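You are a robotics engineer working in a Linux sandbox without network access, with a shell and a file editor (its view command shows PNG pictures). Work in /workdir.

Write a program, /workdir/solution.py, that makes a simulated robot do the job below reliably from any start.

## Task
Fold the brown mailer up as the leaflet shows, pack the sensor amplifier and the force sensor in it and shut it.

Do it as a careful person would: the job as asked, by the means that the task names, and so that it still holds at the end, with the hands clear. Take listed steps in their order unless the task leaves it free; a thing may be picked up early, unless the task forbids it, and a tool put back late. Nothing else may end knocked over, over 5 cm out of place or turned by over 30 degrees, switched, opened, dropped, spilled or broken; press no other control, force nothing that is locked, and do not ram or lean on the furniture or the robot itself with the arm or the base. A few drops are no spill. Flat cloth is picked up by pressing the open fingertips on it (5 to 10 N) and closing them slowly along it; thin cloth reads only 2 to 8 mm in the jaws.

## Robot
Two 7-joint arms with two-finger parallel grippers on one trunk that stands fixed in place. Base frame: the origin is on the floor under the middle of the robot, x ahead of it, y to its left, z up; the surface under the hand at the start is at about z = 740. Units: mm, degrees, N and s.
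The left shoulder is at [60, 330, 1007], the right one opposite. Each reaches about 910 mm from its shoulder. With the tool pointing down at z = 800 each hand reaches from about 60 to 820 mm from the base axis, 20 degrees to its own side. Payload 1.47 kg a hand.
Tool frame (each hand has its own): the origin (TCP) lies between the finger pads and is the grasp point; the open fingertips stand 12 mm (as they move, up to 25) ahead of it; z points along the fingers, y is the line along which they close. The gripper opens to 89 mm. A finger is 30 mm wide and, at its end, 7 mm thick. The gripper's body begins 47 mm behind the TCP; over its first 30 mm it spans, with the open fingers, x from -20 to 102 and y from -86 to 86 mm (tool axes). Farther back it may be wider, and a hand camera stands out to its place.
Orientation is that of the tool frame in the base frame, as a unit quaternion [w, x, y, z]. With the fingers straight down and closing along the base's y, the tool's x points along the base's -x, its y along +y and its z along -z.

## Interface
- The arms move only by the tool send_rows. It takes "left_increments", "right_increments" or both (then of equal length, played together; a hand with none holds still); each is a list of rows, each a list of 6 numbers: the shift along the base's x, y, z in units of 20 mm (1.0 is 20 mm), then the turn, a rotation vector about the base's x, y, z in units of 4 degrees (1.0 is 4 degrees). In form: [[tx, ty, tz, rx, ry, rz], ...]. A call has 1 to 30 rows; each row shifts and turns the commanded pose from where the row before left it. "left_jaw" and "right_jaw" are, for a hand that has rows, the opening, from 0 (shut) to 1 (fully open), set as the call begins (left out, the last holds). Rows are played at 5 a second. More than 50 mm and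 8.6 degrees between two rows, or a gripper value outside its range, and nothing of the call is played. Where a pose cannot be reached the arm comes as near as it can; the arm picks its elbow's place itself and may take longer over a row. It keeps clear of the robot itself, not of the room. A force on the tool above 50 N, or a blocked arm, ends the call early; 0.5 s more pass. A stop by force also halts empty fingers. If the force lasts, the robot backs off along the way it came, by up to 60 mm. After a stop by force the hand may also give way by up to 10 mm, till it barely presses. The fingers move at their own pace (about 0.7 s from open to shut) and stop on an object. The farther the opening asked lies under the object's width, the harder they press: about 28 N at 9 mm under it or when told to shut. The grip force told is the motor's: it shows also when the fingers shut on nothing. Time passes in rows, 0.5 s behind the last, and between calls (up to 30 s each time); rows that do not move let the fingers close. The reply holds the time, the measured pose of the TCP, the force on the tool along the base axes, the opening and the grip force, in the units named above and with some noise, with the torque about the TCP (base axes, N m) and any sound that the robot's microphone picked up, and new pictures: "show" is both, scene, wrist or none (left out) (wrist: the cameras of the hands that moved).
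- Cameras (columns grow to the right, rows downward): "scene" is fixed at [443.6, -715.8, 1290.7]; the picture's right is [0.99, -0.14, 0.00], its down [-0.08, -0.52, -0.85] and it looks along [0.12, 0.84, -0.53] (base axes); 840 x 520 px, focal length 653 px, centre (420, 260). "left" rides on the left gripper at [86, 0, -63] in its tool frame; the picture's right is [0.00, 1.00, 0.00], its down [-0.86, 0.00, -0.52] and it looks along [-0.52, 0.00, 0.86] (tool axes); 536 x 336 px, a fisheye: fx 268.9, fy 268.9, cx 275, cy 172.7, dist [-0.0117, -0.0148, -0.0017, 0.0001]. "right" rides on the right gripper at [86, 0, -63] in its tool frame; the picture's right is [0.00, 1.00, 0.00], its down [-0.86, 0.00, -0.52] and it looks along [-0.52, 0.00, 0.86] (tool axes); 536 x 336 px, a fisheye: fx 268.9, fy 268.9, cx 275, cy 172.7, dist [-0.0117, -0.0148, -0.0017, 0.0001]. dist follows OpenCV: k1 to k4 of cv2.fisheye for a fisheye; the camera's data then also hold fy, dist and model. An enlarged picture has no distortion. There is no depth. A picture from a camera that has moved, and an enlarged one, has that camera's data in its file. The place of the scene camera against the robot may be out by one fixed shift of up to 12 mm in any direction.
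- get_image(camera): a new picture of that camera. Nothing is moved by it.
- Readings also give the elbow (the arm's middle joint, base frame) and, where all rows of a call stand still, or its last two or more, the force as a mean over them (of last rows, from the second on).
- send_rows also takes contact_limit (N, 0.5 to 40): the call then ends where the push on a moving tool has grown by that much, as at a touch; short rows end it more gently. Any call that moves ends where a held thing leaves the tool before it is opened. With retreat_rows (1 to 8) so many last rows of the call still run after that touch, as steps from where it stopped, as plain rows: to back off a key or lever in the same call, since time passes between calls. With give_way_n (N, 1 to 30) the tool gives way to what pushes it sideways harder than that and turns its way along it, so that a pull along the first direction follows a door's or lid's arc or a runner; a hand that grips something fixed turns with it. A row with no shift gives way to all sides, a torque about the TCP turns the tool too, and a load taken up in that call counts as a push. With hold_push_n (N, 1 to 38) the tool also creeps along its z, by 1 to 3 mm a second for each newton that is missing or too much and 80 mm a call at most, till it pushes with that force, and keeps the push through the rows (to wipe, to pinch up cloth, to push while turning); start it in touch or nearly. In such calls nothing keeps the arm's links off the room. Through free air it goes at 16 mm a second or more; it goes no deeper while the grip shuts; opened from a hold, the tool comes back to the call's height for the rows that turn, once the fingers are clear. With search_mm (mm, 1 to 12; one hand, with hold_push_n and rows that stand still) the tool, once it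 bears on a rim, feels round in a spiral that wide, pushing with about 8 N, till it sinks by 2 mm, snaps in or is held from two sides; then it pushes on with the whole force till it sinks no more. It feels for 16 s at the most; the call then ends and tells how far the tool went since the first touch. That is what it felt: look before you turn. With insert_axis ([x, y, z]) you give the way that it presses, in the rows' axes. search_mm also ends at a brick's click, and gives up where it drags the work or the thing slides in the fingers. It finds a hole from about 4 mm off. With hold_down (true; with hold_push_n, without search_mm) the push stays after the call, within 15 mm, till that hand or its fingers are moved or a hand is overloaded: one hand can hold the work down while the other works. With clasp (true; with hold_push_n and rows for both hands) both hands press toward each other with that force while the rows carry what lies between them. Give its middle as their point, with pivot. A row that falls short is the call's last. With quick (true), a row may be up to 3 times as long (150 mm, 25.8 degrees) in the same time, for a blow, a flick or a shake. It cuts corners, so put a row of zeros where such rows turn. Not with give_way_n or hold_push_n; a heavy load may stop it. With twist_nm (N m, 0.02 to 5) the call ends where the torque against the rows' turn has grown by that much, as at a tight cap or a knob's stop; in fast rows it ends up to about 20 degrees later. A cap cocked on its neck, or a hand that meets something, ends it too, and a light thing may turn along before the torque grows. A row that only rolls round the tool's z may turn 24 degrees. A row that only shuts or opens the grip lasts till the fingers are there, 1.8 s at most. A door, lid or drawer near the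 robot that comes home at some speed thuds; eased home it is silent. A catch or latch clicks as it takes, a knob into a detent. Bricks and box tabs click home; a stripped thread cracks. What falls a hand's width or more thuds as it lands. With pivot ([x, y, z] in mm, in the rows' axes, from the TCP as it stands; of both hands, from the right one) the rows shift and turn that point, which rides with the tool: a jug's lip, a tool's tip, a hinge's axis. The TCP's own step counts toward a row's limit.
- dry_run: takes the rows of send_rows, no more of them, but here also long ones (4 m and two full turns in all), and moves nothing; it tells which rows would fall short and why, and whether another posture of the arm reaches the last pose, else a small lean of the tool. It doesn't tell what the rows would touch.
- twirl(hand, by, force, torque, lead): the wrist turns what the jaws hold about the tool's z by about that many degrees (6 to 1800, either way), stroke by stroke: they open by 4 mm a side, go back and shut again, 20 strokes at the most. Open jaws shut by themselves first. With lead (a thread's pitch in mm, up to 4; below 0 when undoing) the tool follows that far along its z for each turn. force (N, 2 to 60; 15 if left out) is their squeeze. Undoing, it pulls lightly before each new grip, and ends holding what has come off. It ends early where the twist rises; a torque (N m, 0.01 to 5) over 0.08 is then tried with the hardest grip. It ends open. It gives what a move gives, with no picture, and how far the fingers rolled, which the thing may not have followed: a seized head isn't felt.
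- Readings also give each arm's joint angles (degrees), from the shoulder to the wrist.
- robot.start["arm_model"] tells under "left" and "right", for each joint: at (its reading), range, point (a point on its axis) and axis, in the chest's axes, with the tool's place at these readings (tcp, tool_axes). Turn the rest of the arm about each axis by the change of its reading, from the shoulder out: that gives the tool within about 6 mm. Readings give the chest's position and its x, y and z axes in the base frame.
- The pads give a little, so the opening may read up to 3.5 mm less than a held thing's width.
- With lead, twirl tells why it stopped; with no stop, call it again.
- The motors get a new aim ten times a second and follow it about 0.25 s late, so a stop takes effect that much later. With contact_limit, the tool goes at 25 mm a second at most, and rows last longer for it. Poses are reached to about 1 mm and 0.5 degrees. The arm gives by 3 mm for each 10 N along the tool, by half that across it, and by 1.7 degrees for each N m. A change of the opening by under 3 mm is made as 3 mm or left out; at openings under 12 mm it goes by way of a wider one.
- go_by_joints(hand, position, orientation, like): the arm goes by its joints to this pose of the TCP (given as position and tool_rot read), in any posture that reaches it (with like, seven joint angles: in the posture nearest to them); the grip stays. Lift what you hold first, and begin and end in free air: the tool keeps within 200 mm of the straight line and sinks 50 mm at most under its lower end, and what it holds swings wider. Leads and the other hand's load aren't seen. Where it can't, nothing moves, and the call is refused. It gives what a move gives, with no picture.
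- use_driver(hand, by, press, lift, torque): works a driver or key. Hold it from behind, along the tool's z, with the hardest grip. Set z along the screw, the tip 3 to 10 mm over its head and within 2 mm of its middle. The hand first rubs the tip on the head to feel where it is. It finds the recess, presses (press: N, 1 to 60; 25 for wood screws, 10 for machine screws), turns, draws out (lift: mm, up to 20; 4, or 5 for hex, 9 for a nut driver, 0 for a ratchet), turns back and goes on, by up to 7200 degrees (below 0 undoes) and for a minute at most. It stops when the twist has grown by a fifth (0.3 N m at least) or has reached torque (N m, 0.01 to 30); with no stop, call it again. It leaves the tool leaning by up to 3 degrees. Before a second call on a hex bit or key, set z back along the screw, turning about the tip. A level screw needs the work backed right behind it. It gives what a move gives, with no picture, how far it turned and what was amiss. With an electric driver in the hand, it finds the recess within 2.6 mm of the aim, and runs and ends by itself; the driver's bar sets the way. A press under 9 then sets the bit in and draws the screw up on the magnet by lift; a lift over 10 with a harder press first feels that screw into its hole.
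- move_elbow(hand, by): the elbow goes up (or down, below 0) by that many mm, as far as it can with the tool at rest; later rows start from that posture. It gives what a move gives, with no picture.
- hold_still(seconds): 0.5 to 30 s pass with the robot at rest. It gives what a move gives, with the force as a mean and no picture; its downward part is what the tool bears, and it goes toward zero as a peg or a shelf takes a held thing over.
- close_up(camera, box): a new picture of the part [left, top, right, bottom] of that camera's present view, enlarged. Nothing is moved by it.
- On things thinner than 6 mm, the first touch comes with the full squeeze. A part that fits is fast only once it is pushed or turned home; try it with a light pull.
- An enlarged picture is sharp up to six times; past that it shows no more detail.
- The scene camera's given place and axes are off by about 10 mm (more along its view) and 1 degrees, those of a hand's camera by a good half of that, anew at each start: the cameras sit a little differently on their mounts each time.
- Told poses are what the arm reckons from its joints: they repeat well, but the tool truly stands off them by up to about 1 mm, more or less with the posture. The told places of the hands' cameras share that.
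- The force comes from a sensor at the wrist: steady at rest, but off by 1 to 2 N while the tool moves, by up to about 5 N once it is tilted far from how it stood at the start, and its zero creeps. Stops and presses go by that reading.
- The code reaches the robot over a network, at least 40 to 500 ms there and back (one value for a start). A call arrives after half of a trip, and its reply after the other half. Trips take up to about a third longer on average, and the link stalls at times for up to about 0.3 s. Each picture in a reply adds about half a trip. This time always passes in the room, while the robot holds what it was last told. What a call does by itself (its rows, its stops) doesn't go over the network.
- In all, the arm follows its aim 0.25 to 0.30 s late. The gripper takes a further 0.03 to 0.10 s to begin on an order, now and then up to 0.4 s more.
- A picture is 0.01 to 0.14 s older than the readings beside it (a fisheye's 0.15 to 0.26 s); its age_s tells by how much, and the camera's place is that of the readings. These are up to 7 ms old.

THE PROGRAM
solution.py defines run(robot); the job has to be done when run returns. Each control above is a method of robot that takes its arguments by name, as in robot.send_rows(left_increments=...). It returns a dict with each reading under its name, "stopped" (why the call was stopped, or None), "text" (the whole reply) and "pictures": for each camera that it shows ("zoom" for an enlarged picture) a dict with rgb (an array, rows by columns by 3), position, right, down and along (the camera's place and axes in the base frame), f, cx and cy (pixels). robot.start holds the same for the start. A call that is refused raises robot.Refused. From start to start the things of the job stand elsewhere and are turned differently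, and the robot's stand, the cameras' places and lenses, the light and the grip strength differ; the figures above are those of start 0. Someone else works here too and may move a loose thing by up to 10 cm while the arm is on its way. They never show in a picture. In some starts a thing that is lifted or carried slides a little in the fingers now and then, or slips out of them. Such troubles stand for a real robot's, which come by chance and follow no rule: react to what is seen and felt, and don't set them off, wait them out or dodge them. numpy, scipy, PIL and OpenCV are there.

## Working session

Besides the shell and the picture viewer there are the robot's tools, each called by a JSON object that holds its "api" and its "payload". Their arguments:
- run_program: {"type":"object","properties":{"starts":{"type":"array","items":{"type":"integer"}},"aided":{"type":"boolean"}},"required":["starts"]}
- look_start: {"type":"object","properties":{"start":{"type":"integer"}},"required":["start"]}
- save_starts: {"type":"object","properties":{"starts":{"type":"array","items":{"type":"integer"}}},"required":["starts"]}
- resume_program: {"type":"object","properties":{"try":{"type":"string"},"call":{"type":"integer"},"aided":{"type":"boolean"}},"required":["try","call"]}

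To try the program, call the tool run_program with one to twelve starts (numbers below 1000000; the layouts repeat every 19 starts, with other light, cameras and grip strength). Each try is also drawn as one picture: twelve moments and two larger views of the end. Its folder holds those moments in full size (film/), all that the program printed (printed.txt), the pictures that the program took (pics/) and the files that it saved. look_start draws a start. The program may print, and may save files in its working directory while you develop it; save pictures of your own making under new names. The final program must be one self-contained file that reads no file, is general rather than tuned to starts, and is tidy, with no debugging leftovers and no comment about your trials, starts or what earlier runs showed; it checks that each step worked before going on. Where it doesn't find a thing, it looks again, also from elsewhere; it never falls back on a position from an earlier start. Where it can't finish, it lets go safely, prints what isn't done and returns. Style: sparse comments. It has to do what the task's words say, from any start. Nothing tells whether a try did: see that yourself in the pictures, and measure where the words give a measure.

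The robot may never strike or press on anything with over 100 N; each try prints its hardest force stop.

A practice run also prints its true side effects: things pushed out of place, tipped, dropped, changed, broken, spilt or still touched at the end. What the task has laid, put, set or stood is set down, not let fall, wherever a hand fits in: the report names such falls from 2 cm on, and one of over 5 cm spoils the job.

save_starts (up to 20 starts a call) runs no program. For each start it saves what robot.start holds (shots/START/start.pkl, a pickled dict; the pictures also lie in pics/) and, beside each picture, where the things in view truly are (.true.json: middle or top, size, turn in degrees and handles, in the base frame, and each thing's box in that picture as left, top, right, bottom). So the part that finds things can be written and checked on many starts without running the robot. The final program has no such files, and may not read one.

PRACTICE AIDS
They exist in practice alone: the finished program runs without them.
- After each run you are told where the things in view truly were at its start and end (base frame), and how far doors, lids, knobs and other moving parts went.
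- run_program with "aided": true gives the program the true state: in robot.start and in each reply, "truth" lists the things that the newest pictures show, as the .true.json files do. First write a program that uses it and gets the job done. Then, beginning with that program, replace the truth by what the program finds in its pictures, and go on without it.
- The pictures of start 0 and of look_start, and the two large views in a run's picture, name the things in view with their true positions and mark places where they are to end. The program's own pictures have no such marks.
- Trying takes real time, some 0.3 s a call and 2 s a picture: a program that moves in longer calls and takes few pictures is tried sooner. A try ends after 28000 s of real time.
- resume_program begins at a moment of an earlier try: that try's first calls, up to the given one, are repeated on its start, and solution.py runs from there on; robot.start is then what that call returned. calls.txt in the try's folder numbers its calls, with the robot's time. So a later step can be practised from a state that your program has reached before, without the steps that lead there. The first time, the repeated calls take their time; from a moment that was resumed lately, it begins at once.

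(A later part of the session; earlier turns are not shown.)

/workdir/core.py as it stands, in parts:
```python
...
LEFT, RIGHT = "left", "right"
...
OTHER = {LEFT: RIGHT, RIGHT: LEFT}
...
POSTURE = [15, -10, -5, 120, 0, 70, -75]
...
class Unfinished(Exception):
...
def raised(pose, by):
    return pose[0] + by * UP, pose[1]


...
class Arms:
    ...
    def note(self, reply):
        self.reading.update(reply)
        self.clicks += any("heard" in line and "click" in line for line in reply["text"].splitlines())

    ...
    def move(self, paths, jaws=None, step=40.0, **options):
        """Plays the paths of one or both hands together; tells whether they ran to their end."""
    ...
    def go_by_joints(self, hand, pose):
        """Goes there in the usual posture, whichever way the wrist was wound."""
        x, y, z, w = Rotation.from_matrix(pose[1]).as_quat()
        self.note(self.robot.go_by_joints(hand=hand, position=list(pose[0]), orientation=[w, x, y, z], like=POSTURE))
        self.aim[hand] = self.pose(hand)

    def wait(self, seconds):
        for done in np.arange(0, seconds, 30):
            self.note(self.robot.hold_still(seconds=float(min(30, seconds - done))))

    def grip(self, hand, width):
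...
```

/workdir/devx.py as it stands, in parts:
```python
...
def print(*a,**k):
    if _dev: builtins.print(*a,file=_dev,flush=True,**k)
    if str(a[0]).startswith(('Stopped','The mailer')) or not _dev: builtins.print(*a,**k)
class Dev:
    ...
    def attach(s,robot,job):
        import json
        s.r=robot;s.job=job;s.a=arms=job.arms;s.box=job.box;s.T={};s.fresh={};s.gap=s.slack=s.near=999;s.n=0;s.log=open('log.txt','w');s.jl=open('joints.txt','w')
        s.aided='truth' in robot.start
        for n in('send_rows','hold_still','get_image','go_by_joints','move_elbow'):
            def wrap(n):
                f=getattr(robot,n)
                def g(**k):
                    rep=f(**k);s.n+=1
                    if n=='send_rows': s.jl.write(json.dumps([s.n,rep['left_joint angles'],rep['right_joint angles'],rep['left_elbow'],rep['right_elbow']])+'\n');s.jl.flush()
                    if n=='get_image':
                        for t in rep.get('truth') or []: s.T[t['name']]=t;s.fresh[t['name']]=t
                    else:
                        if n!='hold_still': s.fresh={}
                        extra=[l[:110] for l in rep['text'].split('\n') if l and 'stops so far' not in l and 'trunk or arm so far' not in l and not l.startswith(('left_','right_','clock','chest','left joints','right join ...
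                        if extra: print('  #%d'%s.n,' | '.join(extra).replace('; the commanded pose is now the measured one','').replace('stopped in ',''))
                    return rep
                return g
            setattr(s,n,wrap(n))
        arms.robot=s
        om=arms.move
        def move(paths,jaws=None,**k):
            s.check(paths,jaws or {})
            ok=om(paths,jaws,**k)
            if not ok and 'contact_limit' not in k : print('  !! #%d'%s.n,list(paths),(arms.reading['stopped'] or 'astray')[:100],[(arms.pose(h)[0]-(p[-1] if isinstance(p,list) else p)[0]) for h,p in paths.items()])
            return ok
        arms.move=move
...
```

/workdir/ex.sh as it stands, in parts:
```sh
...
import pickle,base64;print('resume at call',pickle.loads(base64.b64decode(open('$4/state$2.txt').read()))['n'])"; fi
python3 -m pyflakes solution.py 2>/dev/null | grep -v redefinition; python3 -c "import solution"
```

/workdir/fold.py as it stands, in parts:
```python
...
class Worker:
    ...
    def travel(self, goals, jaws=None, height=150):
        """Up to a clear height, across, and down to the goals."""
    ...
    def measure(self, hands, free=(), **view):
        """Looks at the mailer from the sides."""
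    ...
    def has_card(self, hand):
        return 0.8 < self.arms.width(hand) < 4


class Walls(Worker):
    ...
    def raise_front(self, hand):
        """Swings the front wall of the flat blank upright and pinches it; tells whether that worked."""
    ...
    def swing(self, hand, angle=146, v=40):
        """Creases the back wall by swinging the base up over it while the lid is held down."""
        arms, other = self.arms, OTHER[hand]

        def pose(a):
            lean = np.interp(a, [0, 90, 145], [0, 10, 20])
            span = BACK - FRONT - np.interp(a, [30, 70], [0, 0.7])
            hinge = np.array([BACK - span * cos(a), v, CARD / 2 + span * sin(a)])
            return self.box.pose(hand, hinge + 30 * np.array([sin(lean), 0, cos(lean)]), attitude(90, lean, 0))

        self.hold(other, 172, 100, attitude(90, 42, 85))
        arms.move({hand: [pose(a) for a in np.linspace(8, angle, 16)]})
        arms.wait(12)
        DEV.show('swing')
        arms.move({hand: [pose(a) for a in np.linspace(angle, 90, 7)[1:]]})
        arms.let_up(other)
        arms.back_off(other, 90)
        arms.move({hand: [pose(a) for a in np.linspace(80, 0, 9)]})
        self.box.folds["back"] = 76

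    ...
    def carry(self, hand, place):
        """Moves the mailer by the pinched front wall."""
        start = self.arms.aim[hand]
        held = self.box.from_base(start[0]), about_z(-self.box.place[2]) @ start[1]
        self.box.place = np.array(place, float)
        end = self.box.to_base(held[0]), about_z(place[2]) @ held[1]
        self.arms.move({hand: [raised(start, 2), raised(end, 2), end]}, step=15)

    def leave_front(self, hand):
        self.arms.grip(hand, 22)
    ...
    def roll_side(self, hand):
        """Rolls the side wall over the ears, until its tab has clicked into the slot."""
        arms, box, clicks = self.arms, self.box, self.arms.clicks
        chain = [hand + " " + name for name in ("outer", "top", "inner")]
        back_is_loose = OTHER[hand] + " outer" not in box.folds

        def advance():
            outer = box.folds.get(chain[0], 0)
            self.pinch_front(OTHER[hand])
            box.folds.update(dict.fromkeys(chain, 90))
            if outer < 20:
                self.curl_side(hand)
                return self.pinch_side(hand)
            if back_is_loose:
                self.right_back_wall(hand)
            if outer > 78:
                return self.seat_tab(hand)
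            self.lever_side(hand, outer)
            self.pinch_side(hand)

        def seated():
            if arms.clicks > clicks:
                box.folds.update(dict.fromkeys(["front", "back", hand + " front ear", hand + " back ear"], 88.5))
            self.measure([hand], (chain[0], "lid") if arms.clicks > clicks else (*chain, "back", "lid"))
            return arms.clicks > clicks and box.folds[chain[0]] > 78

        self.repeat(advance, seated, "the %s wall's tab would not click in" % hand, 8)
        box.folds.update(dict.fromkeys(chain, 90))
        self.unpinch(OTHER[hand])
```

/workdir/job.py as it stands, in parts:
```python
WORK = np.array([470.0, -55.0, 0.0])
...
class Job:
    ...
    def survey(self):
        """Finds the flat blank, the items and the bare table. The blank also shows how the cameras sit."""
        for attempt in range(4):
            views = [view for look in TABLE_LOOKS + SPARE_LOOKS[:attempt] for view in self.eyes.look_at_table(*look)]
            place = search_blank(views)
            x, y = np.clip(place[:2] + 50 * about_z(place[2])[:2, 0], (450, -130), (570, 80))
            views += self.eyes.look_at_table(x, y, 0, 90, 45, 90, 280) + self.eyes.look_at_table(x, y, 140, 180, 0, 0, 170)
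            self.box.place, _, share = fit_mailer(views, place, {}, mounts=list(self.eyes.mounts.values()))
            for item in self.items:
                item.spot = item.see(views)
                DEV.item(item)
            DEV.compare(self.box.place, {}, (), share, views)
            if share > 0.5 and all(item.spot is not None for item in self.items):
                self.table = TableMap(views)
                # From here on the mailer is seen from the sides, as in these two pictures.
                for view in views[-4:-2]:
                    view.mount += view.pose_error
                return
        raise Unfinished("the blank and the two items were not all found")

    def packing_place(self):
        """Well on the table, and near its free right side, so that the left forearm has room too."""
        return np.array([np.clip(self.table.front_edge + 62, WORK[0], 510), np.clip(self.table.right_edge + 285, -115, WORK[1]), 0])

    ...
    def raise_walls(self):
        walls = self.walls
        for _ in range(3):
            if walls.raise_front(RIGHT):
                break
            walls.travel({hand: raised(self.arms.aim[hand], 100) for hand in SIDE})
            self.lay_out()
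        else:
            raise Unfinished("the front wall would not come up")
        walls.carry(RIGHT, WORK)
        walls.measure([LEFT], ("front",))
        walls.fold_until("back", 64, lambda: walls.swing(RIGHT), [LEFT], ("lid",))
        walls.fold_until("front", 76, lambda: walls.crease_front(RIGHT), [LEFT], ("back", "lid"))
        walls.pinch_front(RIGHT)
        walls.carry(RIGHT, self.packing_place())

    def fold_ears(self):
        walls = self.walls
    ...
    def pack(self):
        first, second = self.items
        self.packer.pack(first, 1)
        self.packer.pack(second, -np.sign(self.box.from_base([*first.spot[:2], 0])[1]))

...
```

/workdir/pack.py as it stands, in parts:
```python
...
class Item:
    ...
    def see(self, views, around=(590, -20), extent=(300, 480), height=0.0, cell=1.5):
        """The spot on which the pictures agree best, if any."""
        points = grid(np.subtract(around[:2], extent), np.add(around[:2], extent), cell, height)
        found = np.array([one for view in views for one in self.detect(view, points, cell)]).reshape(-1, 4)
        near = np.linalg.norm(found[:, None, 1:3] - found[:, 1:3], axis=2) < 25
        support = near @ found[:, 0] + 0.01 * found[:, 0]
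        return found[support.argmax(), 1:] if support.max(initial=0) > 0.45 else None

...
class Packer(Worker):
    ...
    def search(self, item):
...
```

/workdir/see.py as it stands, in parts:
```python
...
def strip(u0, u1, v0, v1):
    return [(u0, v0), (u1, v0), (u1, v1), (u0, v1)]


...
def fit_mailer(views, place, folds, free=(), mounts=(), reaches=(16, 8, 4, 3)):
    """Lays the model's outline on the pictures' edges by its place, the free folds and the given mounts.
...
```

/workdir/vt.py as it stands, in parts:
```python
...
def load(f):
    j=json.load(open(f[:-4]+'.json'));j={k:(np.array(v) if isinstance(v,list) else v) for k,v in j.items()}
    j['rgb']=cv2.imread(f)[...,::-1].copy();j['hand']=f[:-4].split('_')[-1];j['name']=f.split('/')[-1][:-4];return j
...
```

```bash
cd /workdir; python3 - <<'EOF'
import glob,re,numpy as np
n=0
for f in sorted(glob.glob('runs/0[456]*/dev.txt')):
    L=open(f).read().split('\n');H=[(i,l) for i,l in enumerate(L) if l.strip().startswith('held')]
    prev=None
    for i,l in H:
        m=re.search(r'array\(\[(.*?),(.*?)\]\), (\S+)\)',l)
        n+=1
        if not m: 
            if 'None' in l: print(f[5:-8],i,l.strip())
            continue
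        v=np.array([float(m[1]),float(m[2])])
        if np.abs(v).max()>3.5 or m[3]!='0': print(f[5:-8],i,' '.join(l.split()))
print(n)
EOF
grep -l "left the tool" runs/0[56]*/dev.txt | wc -l; for r in runs/056_* runs/063_*; do echo $r $(sed -n '/== 1/,$p' $r/dev.txt | grep "left the tool\|^==" | sed 's/ row.*(\(.\).*/\1/; s/== \(.\).*/=\1/' | tr -d ' ' | tr '\n' ' '); done
```

```text
046_start14 6 held [-0.8 0.4 0. ] (array([-1.6, -0.8]), 2)
046_start14 7 held [-1.2 1.2 0. ] (array([-1., 0.]), 2)
046_start4 11 held [ 2. 1.2 -11.4] (array([-2.2, -1.4]), 1)
049_start0 6 held [ 0.4 -0.4 -6. ] (array([-2. , -0.4]), 3)
049_start0 7 held [ 2. -0.4 0. ] (array([-2., 1.]), 4)
049_start2 21 held [ 1.2 0.4 -20. ] (array([-3.7, -1.3]), 0)
049_start2 22 held [-0.4 0.4 0. ] (array([-4., -1.]), 0)
049_start2 83 held [ -0.4 0.4 -10.4] (array([-4.6, -0.6]), 0)
049_start2 85 held [-0.4 0.4 0.4] (array([-4.5, 0.4]), 1)
049_start7 6 held [ 1.2 -0.4 -4. ] (array([-0.9, -0.7]), 3)
049_start7 7 held [ 1.2 -0.4 0. ] (array([ 0., -1.]), 3)
049_start7 19 held [0.8 1.2 0. ] (array([-1., 0.]), 1)
055_start28 27 held [ 2. -0.4 0. ] (array([-3., -1.]), 1)
055_start28 90 held [-6.8 3.6 -0.6] (array([-0.5, 0.3]), 1)
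055_start30 7 held [-2.4 -0.4 0. ] (array([-3., 0.]), 1)
055_start33 6 held [0.4 0.4 0. ] (array([-0.4, -0.7]), 2)
055_start33 7 held [0. 0. 0.] (array([0., 0.]), 2)
055_start33 73 held [0.4 0.4 1.9] (array([-1.2, -0.1]), 1)
055_start35 24 held [ 2. -0.4 -18.6] (array([-4.3, -0.8]), 0)
055_start35 25 held [-1.2 -0.4 0. ] (array([-5., 0.]), 0)
055_start37 9 held [0. 1.2 0. ] (array([1., 0.]), 1)
056_start30 76 held [-2. -0.4 2.1] (array([0.1, 0.2]), 1)
056_start31 7 held [ 2. -1.2 0. ] (array([-3., 0.]), 1)
056_start33 6 held [ 0. 0.8 -0. ] (array([-0.4, -0.7]), 2)
056_start33 7 held [0. 0. 0.] (array([-1., 0.]), 2)
056_start35 23 held [ 2.8 0.4 -18.2] (array([-4.3, -0.5]), 0)
056_start35 24 held [ 2. -0.4 0. ] (array([-4., 1.]), 0)
056_start37 18 held [-10.8 1.6 0. ] (array([0., 0.]), 1)
056_start38 6 held [ 1.2 -0.4 -6.1] (array([-2.1, -1.2]), 3)
056_start38 7 held [1.2 0.4 0. ] (array([-3., 0.]), 3)
056_start38 78 held [6. 3.6 1. ] (array([-1.2, 0.6]), 1)
056_start42 15 held [ 6. 3.6 -12.7] (array([-6.8, -2.1]), 0)
056_start42 16 held [4.4 2. 0. ] (array([-7., 0.]), 0)
056_start44 10 held [ 1.6 -1.2 0. ] (array([-1., 1.]), 1)
058_start31 6 held [  1.2   0.4 -17.2] None
058_start31 7 held [1.2 0.4 0. ] None
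058_start31 18 held [-0.9 -0.2  0. ] None
058_start31 19 held [ 0.  -0.4  0. ] None
058_start34 9 held [ -0.4  -2.  -12.7] None
058_start34 10 held [-0.4 -1.2  0. ] None
058_start38 6 held [ 1.2  0.4 -6.1] None
058_start38 7 held [0.4 0.4 0. ] None
058_start38 19 held [-0.9 -1.   0. ] None
058_start38 20 held [ 0.4 -0.4  0. ] None
058_start42 10 held [  5.2   3.6 -12. ] None
058_start42 11 held [5.2 2.8 0. ] None
058_start42 24 held [ -1.7  -1.8 177.9] None
058_start42 25 held [ 2.  -0.8  0. ] None
058_start44 10 held [-0.2 -1.3 -1.4] None
058_start44 11 held [-1.6 -1.6  0. ] None
059_start38 6 held [ 2. 0.4 -6.2] (array([-2.1, -1. ]), 3)
059_start38 7 held [-1.2 -0.4 0. ] (array([-4., 0.]), 3)
059_start42 15 held [ 6. 3.6 -12.5] (array([-7. , -1.6]), 0)
059_start42 16 held [ 2. -17.2 0. ] (array([-7., 0.]), 1)
063_start42 9 held [ 4.4 3.6 -11.9] (array([-7. , -1.6]), 0)
063_start42 10 held [2.8 2.8 0. ] (array([-8., 0.]), 0)
063_start42 80 held [ 2. 1.2 -6.9] (array([-5.2, -0.3]), 0)
063_start42 83 held [2. 1.2 0.1] (array([-4.1, 0.8]), 0)
063_start45 6 held [ 1.2 -0.4 -3.8] (array([-2.5, -0.3]), 3)
063_start45 7 held [ 3.6 -0.4 0. ] (array([-2., 1.]), 3)
063_start48 12 held [ 2.8 2. -12.4] (array([-4.3, -0.6]), 0)
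063_start48 13 held [2. 1.2 0. ] (array([-5., 0.]), 0)
063_start48 26 held [-2. -0.8 0. ] (array([-3., 0.]), 1)
063_start48 91 held [-0.4 0.4 1.2] (array([-2.4, -0.2]), 1)
063_start49 13 held [ 0.4 -0.4 0. ] (array([-2., -1.]), 1)
063_start51 6 held [ 2. 1.2 -10.2] (array([-2.2, -0.1]), 2)
063_start51 7 held [0.4 0.4 0. ] (array([-2., 0.]), 2)
301
31
runs/056_start30 =1 #105r =2 =3 =4 =5 =6
runs/056_start31 =1 =2 =3 =4 =5 =6
runs/056_start33 =1 #101r =2 =3 =4 =5 =6
runs/056_start34 =1 =2 =3 =4 =5 =6
runs/056_start35 =1 =2 =3 =4 =5 =6
runs/056_start36 =1 =2 =3
runs/056_start37 =1 =2 =3 =4 #323l =5 =6
runs/056_start38 =1 =2 =3 =4 =5 =6
runs/056_start42 =1
runs/056_start44 =1 =2 =3 =4 =5 =6
runs/063_start36 =1 =2 =3 =4 =5 =6
runs/063_start42 =1 =2 =3 =4 =5 =6
runs/063_start45 =1 =2 =3 #287l =4 =5 =6
runs/063_start46 =1 =2 =3 =4 =5 =6
runs/063_start47 =1 =2 =3 =4 =5 =6
runs/063_start48 =1 =2 =3 =4 =5 =6
runs/063_start49 =1 =2 =3 =4 =5 =6
runs/063_start51 =1 =2 =3 =4 =5 =6
```

```bash
cd /workdir; grep -B8 -A10 "#323" runs/056_start37/dev.txt | cut -c1-170; grep -B3 -A3 "#287" runs/063_start45/dev.txt | cut -c1-170;  grep -B2 -A3 "#105" runs/056_start30/dev.txt | cut -c1-170
```

```text
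   slid L [ 5.3 76.8 11.4] F[-1.8 14. 40.2] w6.3
   eased L [ 1.9 79. 11.9] F[3.8 3.6 3.5] w6.3
#309 [ 473.5 -114.1    0.4] err [ 0.5 -0.5  0.4] q1.00 left outer 89/90 lid 1
     Lbe 89 Lfe 89 Linner 84 Ltop 95
== 4 pack #309 t526 gap 20 slack 162
    sensor [432.1 380.7   0. ] [0.1 0.7 1. ]
    held [0.  1.6 0. ] (array([0.9, 0.3]), 0)
#322 [ 473.5 -113.3   -0.4] err [ 0.5  0.4 -0.4] q1.05 lid 1/-0
  #323 row 12 (left hand): the held thing left the tool
#331 [ 473.4 -113.6   -0.1] err [ 0.4  0.1 -0.1] q1.01 lid 1/-0
     Louter 90
    packed? sensor amplifier False
    sensor [459.5 160.8   0. ] [ 0.5 -2.2  0. ]
    sensor [458.7 162.7 180. ] [-0.3 -0.3  0. ]
    held [-1.2  1.2  0. ] (array([ 0.3, -0.7]), 0)
#349 [ 473.6 -113.    -0.4] err [ 0.6  0.6 -0.4] q1.06 lid 1/-0
    held None (array([0.1, 0.5]), 0)
  #354 row 16 (left hand): the force on the tool changed by as much as was asked; the commanded pose now l
   set L [ 3.5 28.4 10.5] F[0.3 0.6 0.1] w42.0
     Rbe 89 Rinner 84 Rtop 95
#275 [472.6 -80.2   0.1] err [ 1.6 -2.2  0.1] q1.02 back 91/90 lid 1/1
     Router 90
  #287 row 1 (left hand): the held thing left the tool
  #294 heard: click
   slid L [ 5.1 77.2 15.7] F[-1.2 10.4 27.8] w6.3
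   after [89.5, 94.8, 84.5, 89.7] [-31.3 130.7  97.8] F [-0.1  0.5  0.2] w 20.3 g 0.1 ([470.0, -79.0, 742.0], 2)
#95 [492.3 -59.9  -1.1] err [-0.6  0.2 -0.1] q0.81 
   up L [ 26.9 -25.5 9. ] F[-2.7 2.2 27.2] w0.0 R [-76.9 -40.4 22.9] F[-4.3 0.5 0. ] w41.2
  #105 row 3 (right hand): the held thing left the tool
   up L [ 27.1 -25.6 9.2] F[-1.6 1.8 27.1] w0.0 R [-29.6 -40.4 43.3] F[-0.9 0.3 -0.6] w40.0
   pinch R [-44.6 -39.9 30.4] F[1.7 0.7 0.1] w2.0
#117 [470.2 -56.1   0.2] err [ 0.  -1.1  0.1] q0.92 front 90/89
```

```bash
cd /workdir; sed -n '1,/== 1/p' runs/056_start37/dev.txt | cut -c1-150; ls runs/056_start37 runs/056_start37/film | head -40; python3 - <<'EOF'
import json,glob
last=None
for f in sorted(glob.glob('runs/056_start37/pics/*.json')):
    if 'true' not in f: continue
    d=json.load(open(f)); d=d if isinstance(d,list) else d.get('things',d)
    for t in d:
        if t['name']=='red bridge' and (t['centre'],t['yaw'])!=last: last=(t['centre'],t['yaw']);print(f,last)
EOF
ls runs/056_start37/pics | head
```

```text
== 0 lay_out #0 t0 gap 999 slack 999
    sensor [522.6 114.6 166. ] [ 0.6 -0.4 -1. ]
    force  [ 650. -326.    0.] [0. 1. 0.]
#18 [ 481.9 -158.9   34.7] err [ 0.7  0.6 -0.2] q1.00 
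    park sensor amplifier [522.6 114.6 166. ] [420. 380.   0.]
    sensor [522.2 115.6 166.5] [ 0.2  0.6 -0.5]
    held [ -0.9   1.6 180.3] (array([0.8, 0.4]), 0)
  #30 row 6 (left hand): the held thing left the tool
    sensor [484.5 211.4 173.7] [ 0.5 -1.6  0.7]
    force  [ 650. -326.    0.] [0. 1. 0.]
#52 [ 481.8 -158.9   34.7] err [ 0.6  0.5 -0.2] q1.00 
  #59 row 2 (right hand): the held thing left the tool
    sensor [484.9 213.  172.9] [ 0.9 -0.  -0.1]
    force  [ 650. -326.    0.] [0. 1. 0.]
#79 [465.4 -62.    7.4] err [ 0.6 -0.1  0.3] q1.00 
    park sensor amplifier [484.9 213.  172.9] [420. 380.   0.]
    sensor [483.6 213.5 173.1] [-0.4  0.5  0.1]
    held [  1.7   0.1 181.2] (array([ 3.4, -1.5]), 0)
    held [-10.8   1.6   0. ] (array([0., 0.]), 1)
  #95 row 7 (left hand): the force on the tool changed by as much as was asked; the commanded pose now li
   set L [ 26. 441.9 14.3] F[0.2 0.3 1.4] w42.0
    park force sensor [ 650. -326.    0.] [ 670. -325.    0.]
    force  [ 651.2 -327.2    0. ] [ 1.2 -0.2  0. ]
    held [ 0.4 -1.2 -0.3] (array([-1.2, -0.8]), 0)
    held [ 1.2 -0.4  0. ] (array([0., 0.]), 0)
  #112 row 7 (right hand): the force on the tool changed by as much as was asked; the commanded pose now l
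   set R [ 169.8 -287.6 8.1] F[ 0.4 -0.2 0.2] w50.0
    sensor [431.8 378.2   0. ] [-0.2 -1.8  1. ]
    force  [ 668.  -324.5    0. ] [0.  0.5 0. ]
#133 [465.4 -62.    7.4] err [ 0.6 -0.1  0.3] q1.00 
== 1 raise_walls #136 t216 gap 91 slack 98
runs/056_start37:
calls.txt
dev.txt
film
film.png
joints.txt
log.txt
pics
printed.txt
solution.py
state0.txt
state1.txt
state2.txt
state3.txt
state4.txt
state5.txt
state6.txt

runs/056_start37/film:
00_0s.png
01_39s.png
02_64s.png
03_101s.png
04_143s.png
05_181s.png
06_258s.png
07_320s.png
08_445s.png
09_612s.png
10_683s.png
11_786s.png
000_left.json
000_left.png
000_right.json
000_right.png
000_scene.json
000_scene.png
006_left.json
006_left.png
007_right.json
007_right.png
```

```bash
cd /workdir; python3 - <<'EOF'
s=open('job.py').read()
s=s.replace('''            if walls.raise_front(RIGHT):
                break
            walls.travel(''','''            if walls.raise_front(RIGHT) and walls.carry(RIGHT, WORK):
                break
            walls.travel(''')
s=s.replace('''        walls.carry(RIGHT, WORK)
        walls.measure([LEFT], ("front",))
''','''        walls.measure([LEFT], ("front",))
''')
s=s.replace('''        walls.carry(RIGHT, self.packing_place())
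''','''        walls.carry(RIGHT, self.packing_place())
        walls.measure([LEFT], ("back", "lid"))
''')
s=s.replace('''            self.box.place, _, share = fit_mailer(''','''            self.box.place, self.box.folds, share = fit_mailer(''')
open('job.py','w').write(s)
s=open('fold.py').read()
s=s.replace('''        """Moves the mailer by the pinched front wall."""''','''        """Moves the mailer by the pinched front wall; tells whether the hand still has it."""''')
s=s.replace('''        self.arms.move({hand: [raised(start, 2), raised(end, 2), end]}, step=15)
''','''        self.arms.move({hand: [raised(start, 2), raised(end, 2), end]}, step=15)
        return self.has_card(hand)
''')
s=s.replace('''would not click in" % hand, 8)''','''would not click in" % hand, 10)''')
s=s.replace('''        arms, other = self.arms, OTHER[hand]

        def pose(a):
            lean''','''        arms, other = self.arms, OTHER[hand]
        if not self.has_card(hand):
            raise Unfinished("the front wall has slipped out of the hand")

        def pose(a):
            lean''')
open('fold.py','w').write(s)
s=open('core.py').read()
s=s.replace('''        self.note(self.robot.go_by_joints(hand=hand, position=list(pose[0]), orientation=[w, x, y, z], like=POSTURE))
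        self.aim[hand] = self.pose(hand)
''','''        try:
            self.note(self.robot.go_by_joints(hand=hand, position=list(pose[0]), orientation=[w, x, y, z], like=POSTURE))
        except self.robot.Refused:
            self.move({hand: pose})
        else:
            self.aim[hand] = self.pose(hand)
''')
open('core.py','w').write(s)
s=open('devx.py').read()
s=s.replace("s.aided='truth' in robot.start","s.aided='truth' in robot.start;s.Refused=robot.Refused")
open('devx.py','w').write(s)
EOF
cat > fin.sh <<'EOF'
# sh fin.sh : final build without the development hooks
cat core.py see.py fold.py lid.py pack.py job.py | grep -v "DEV\." | python3 -c "
import sys,re
print(re.sub(r'\n{4,}','\n\n\n',sys.stdin.read()).rstrip())" > solution.py
python3 -m pyflakes solution.py; python3 -c "import solution"; wc -l solution.py
EOF
sh fin.sh; awk 'length>150' solution.py | wc -l; awk '{print length}' solution.py | sort -n | tail -1
```

```text
1402 solution.py
4
154
python3.13: No module named pyflakes
```

View /workdir/runs/063_start49/film.png

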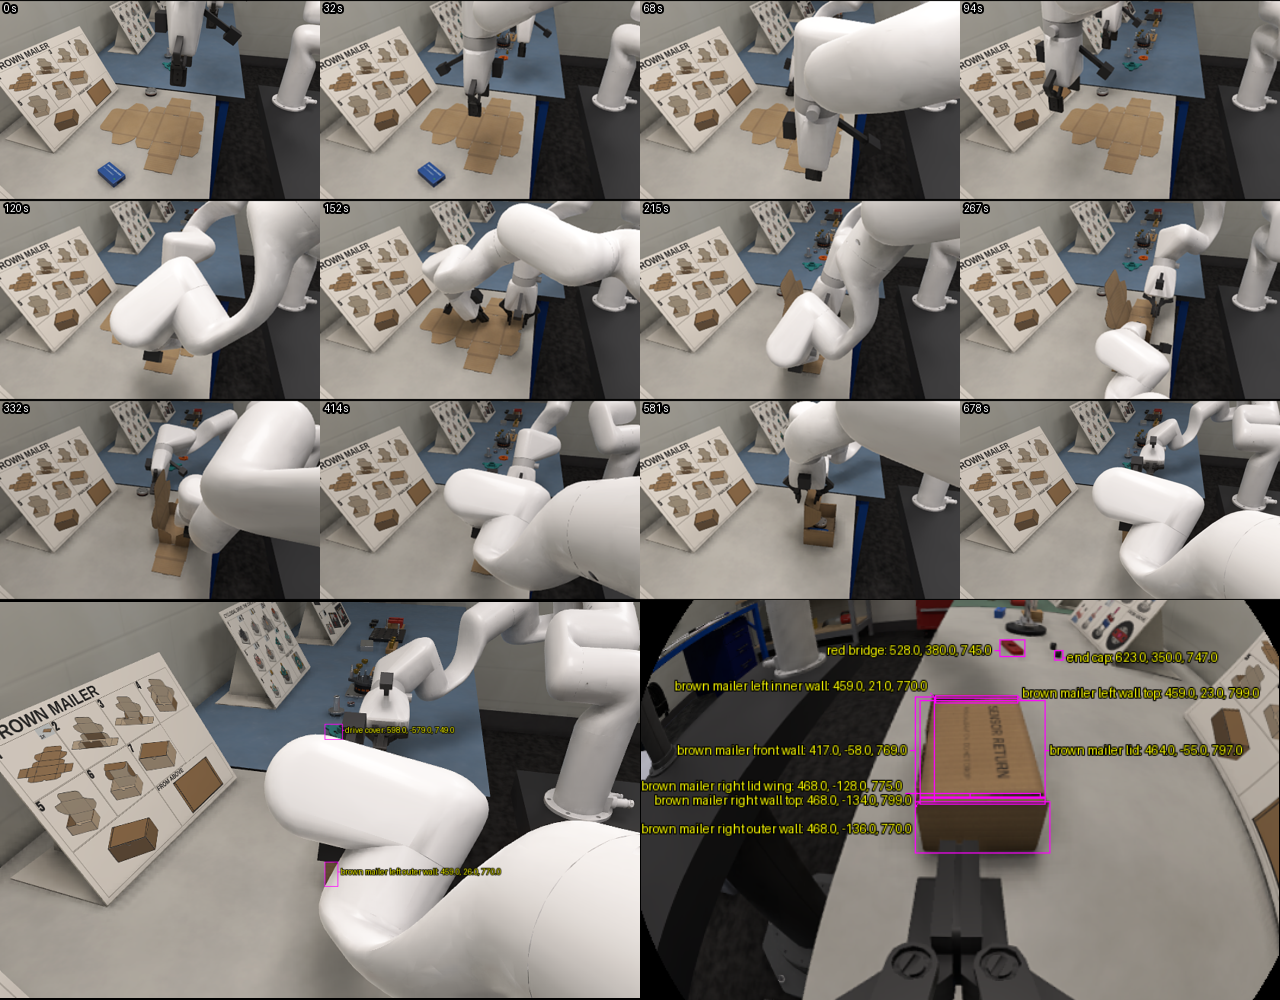

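```bash
cd /workdir && ls && cat fin.sh rp.sh && wc -l core.py see.py fold.py lid.py pack.py job.py devx.py solution.py
```

```text
core.py
dev.py
devx.py
e1.py
e10.py
e2.py
e3.py
e4.py
e5.py
e6.py
e7.py
e8.py
e9.py
ev.py
ex.sh
fin.sh
fk.py
fold.py
geo.py
gr.py
job.py
lay.py
lid.py
mk.py
mock.py
model.py
mont.py
old
outl.py
pack.py
pics
rect.py
rp.sh
runs
see.py
shots
solution.py
start0
t1.py
t10.py
t11.py
t12.py
t13.py
t14.py
t2.py
t3.py
t4.py
t5.py
t6.py
t7.py
t8.py
t9.py
truth.json
v
vt.py
x1.py
x10.py
x2.py
x3.py
x4.py
x5.py
x6.py
x7.py
x8.py
x9.py
xa.py
zm.py
# sh fin.sh : final build without the development hooks
cat core.py see.py fold.py lid.py pack.py job.py | grep -v "DEV\." | python3 -c "
import sys,re
print(re.sub(r'\n{4,}','\n\n\n',sys.stdin.read()).rstrip())" > solution.py
python3 -m pyflakes solution.py; python3 -c "import solution"; wc -l solution.py
# sh rp.sh [first last [rundir]] : development build
cat core.py see.py fold.py lid.py pack.py job.py devx.py > solution.py
if [ -n "$1" ]; then echo "Dev.FIRST,Dev.LAST=$1,$2" >> solution.py; fi
if [ -n "$3" ]; then echo "Dev.STATE='$(cat $3/state$1.txt)'" >> solution.py; python3 -c "
import pickle,base64;print('resume at call',pickle.loads(base64.b64decode(open('$3/state$1.txt').read()))['n'])"; fi
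python3 -m pyflakes solution.py 2>/dev/null; python3 -c "import solution"
   231 core.py
   332 see.py
   422 fold.py
   136 lid.py
   158 pack.py
   146 job.py
   115 devx.py
  1402 solution.py
  2942 total
```

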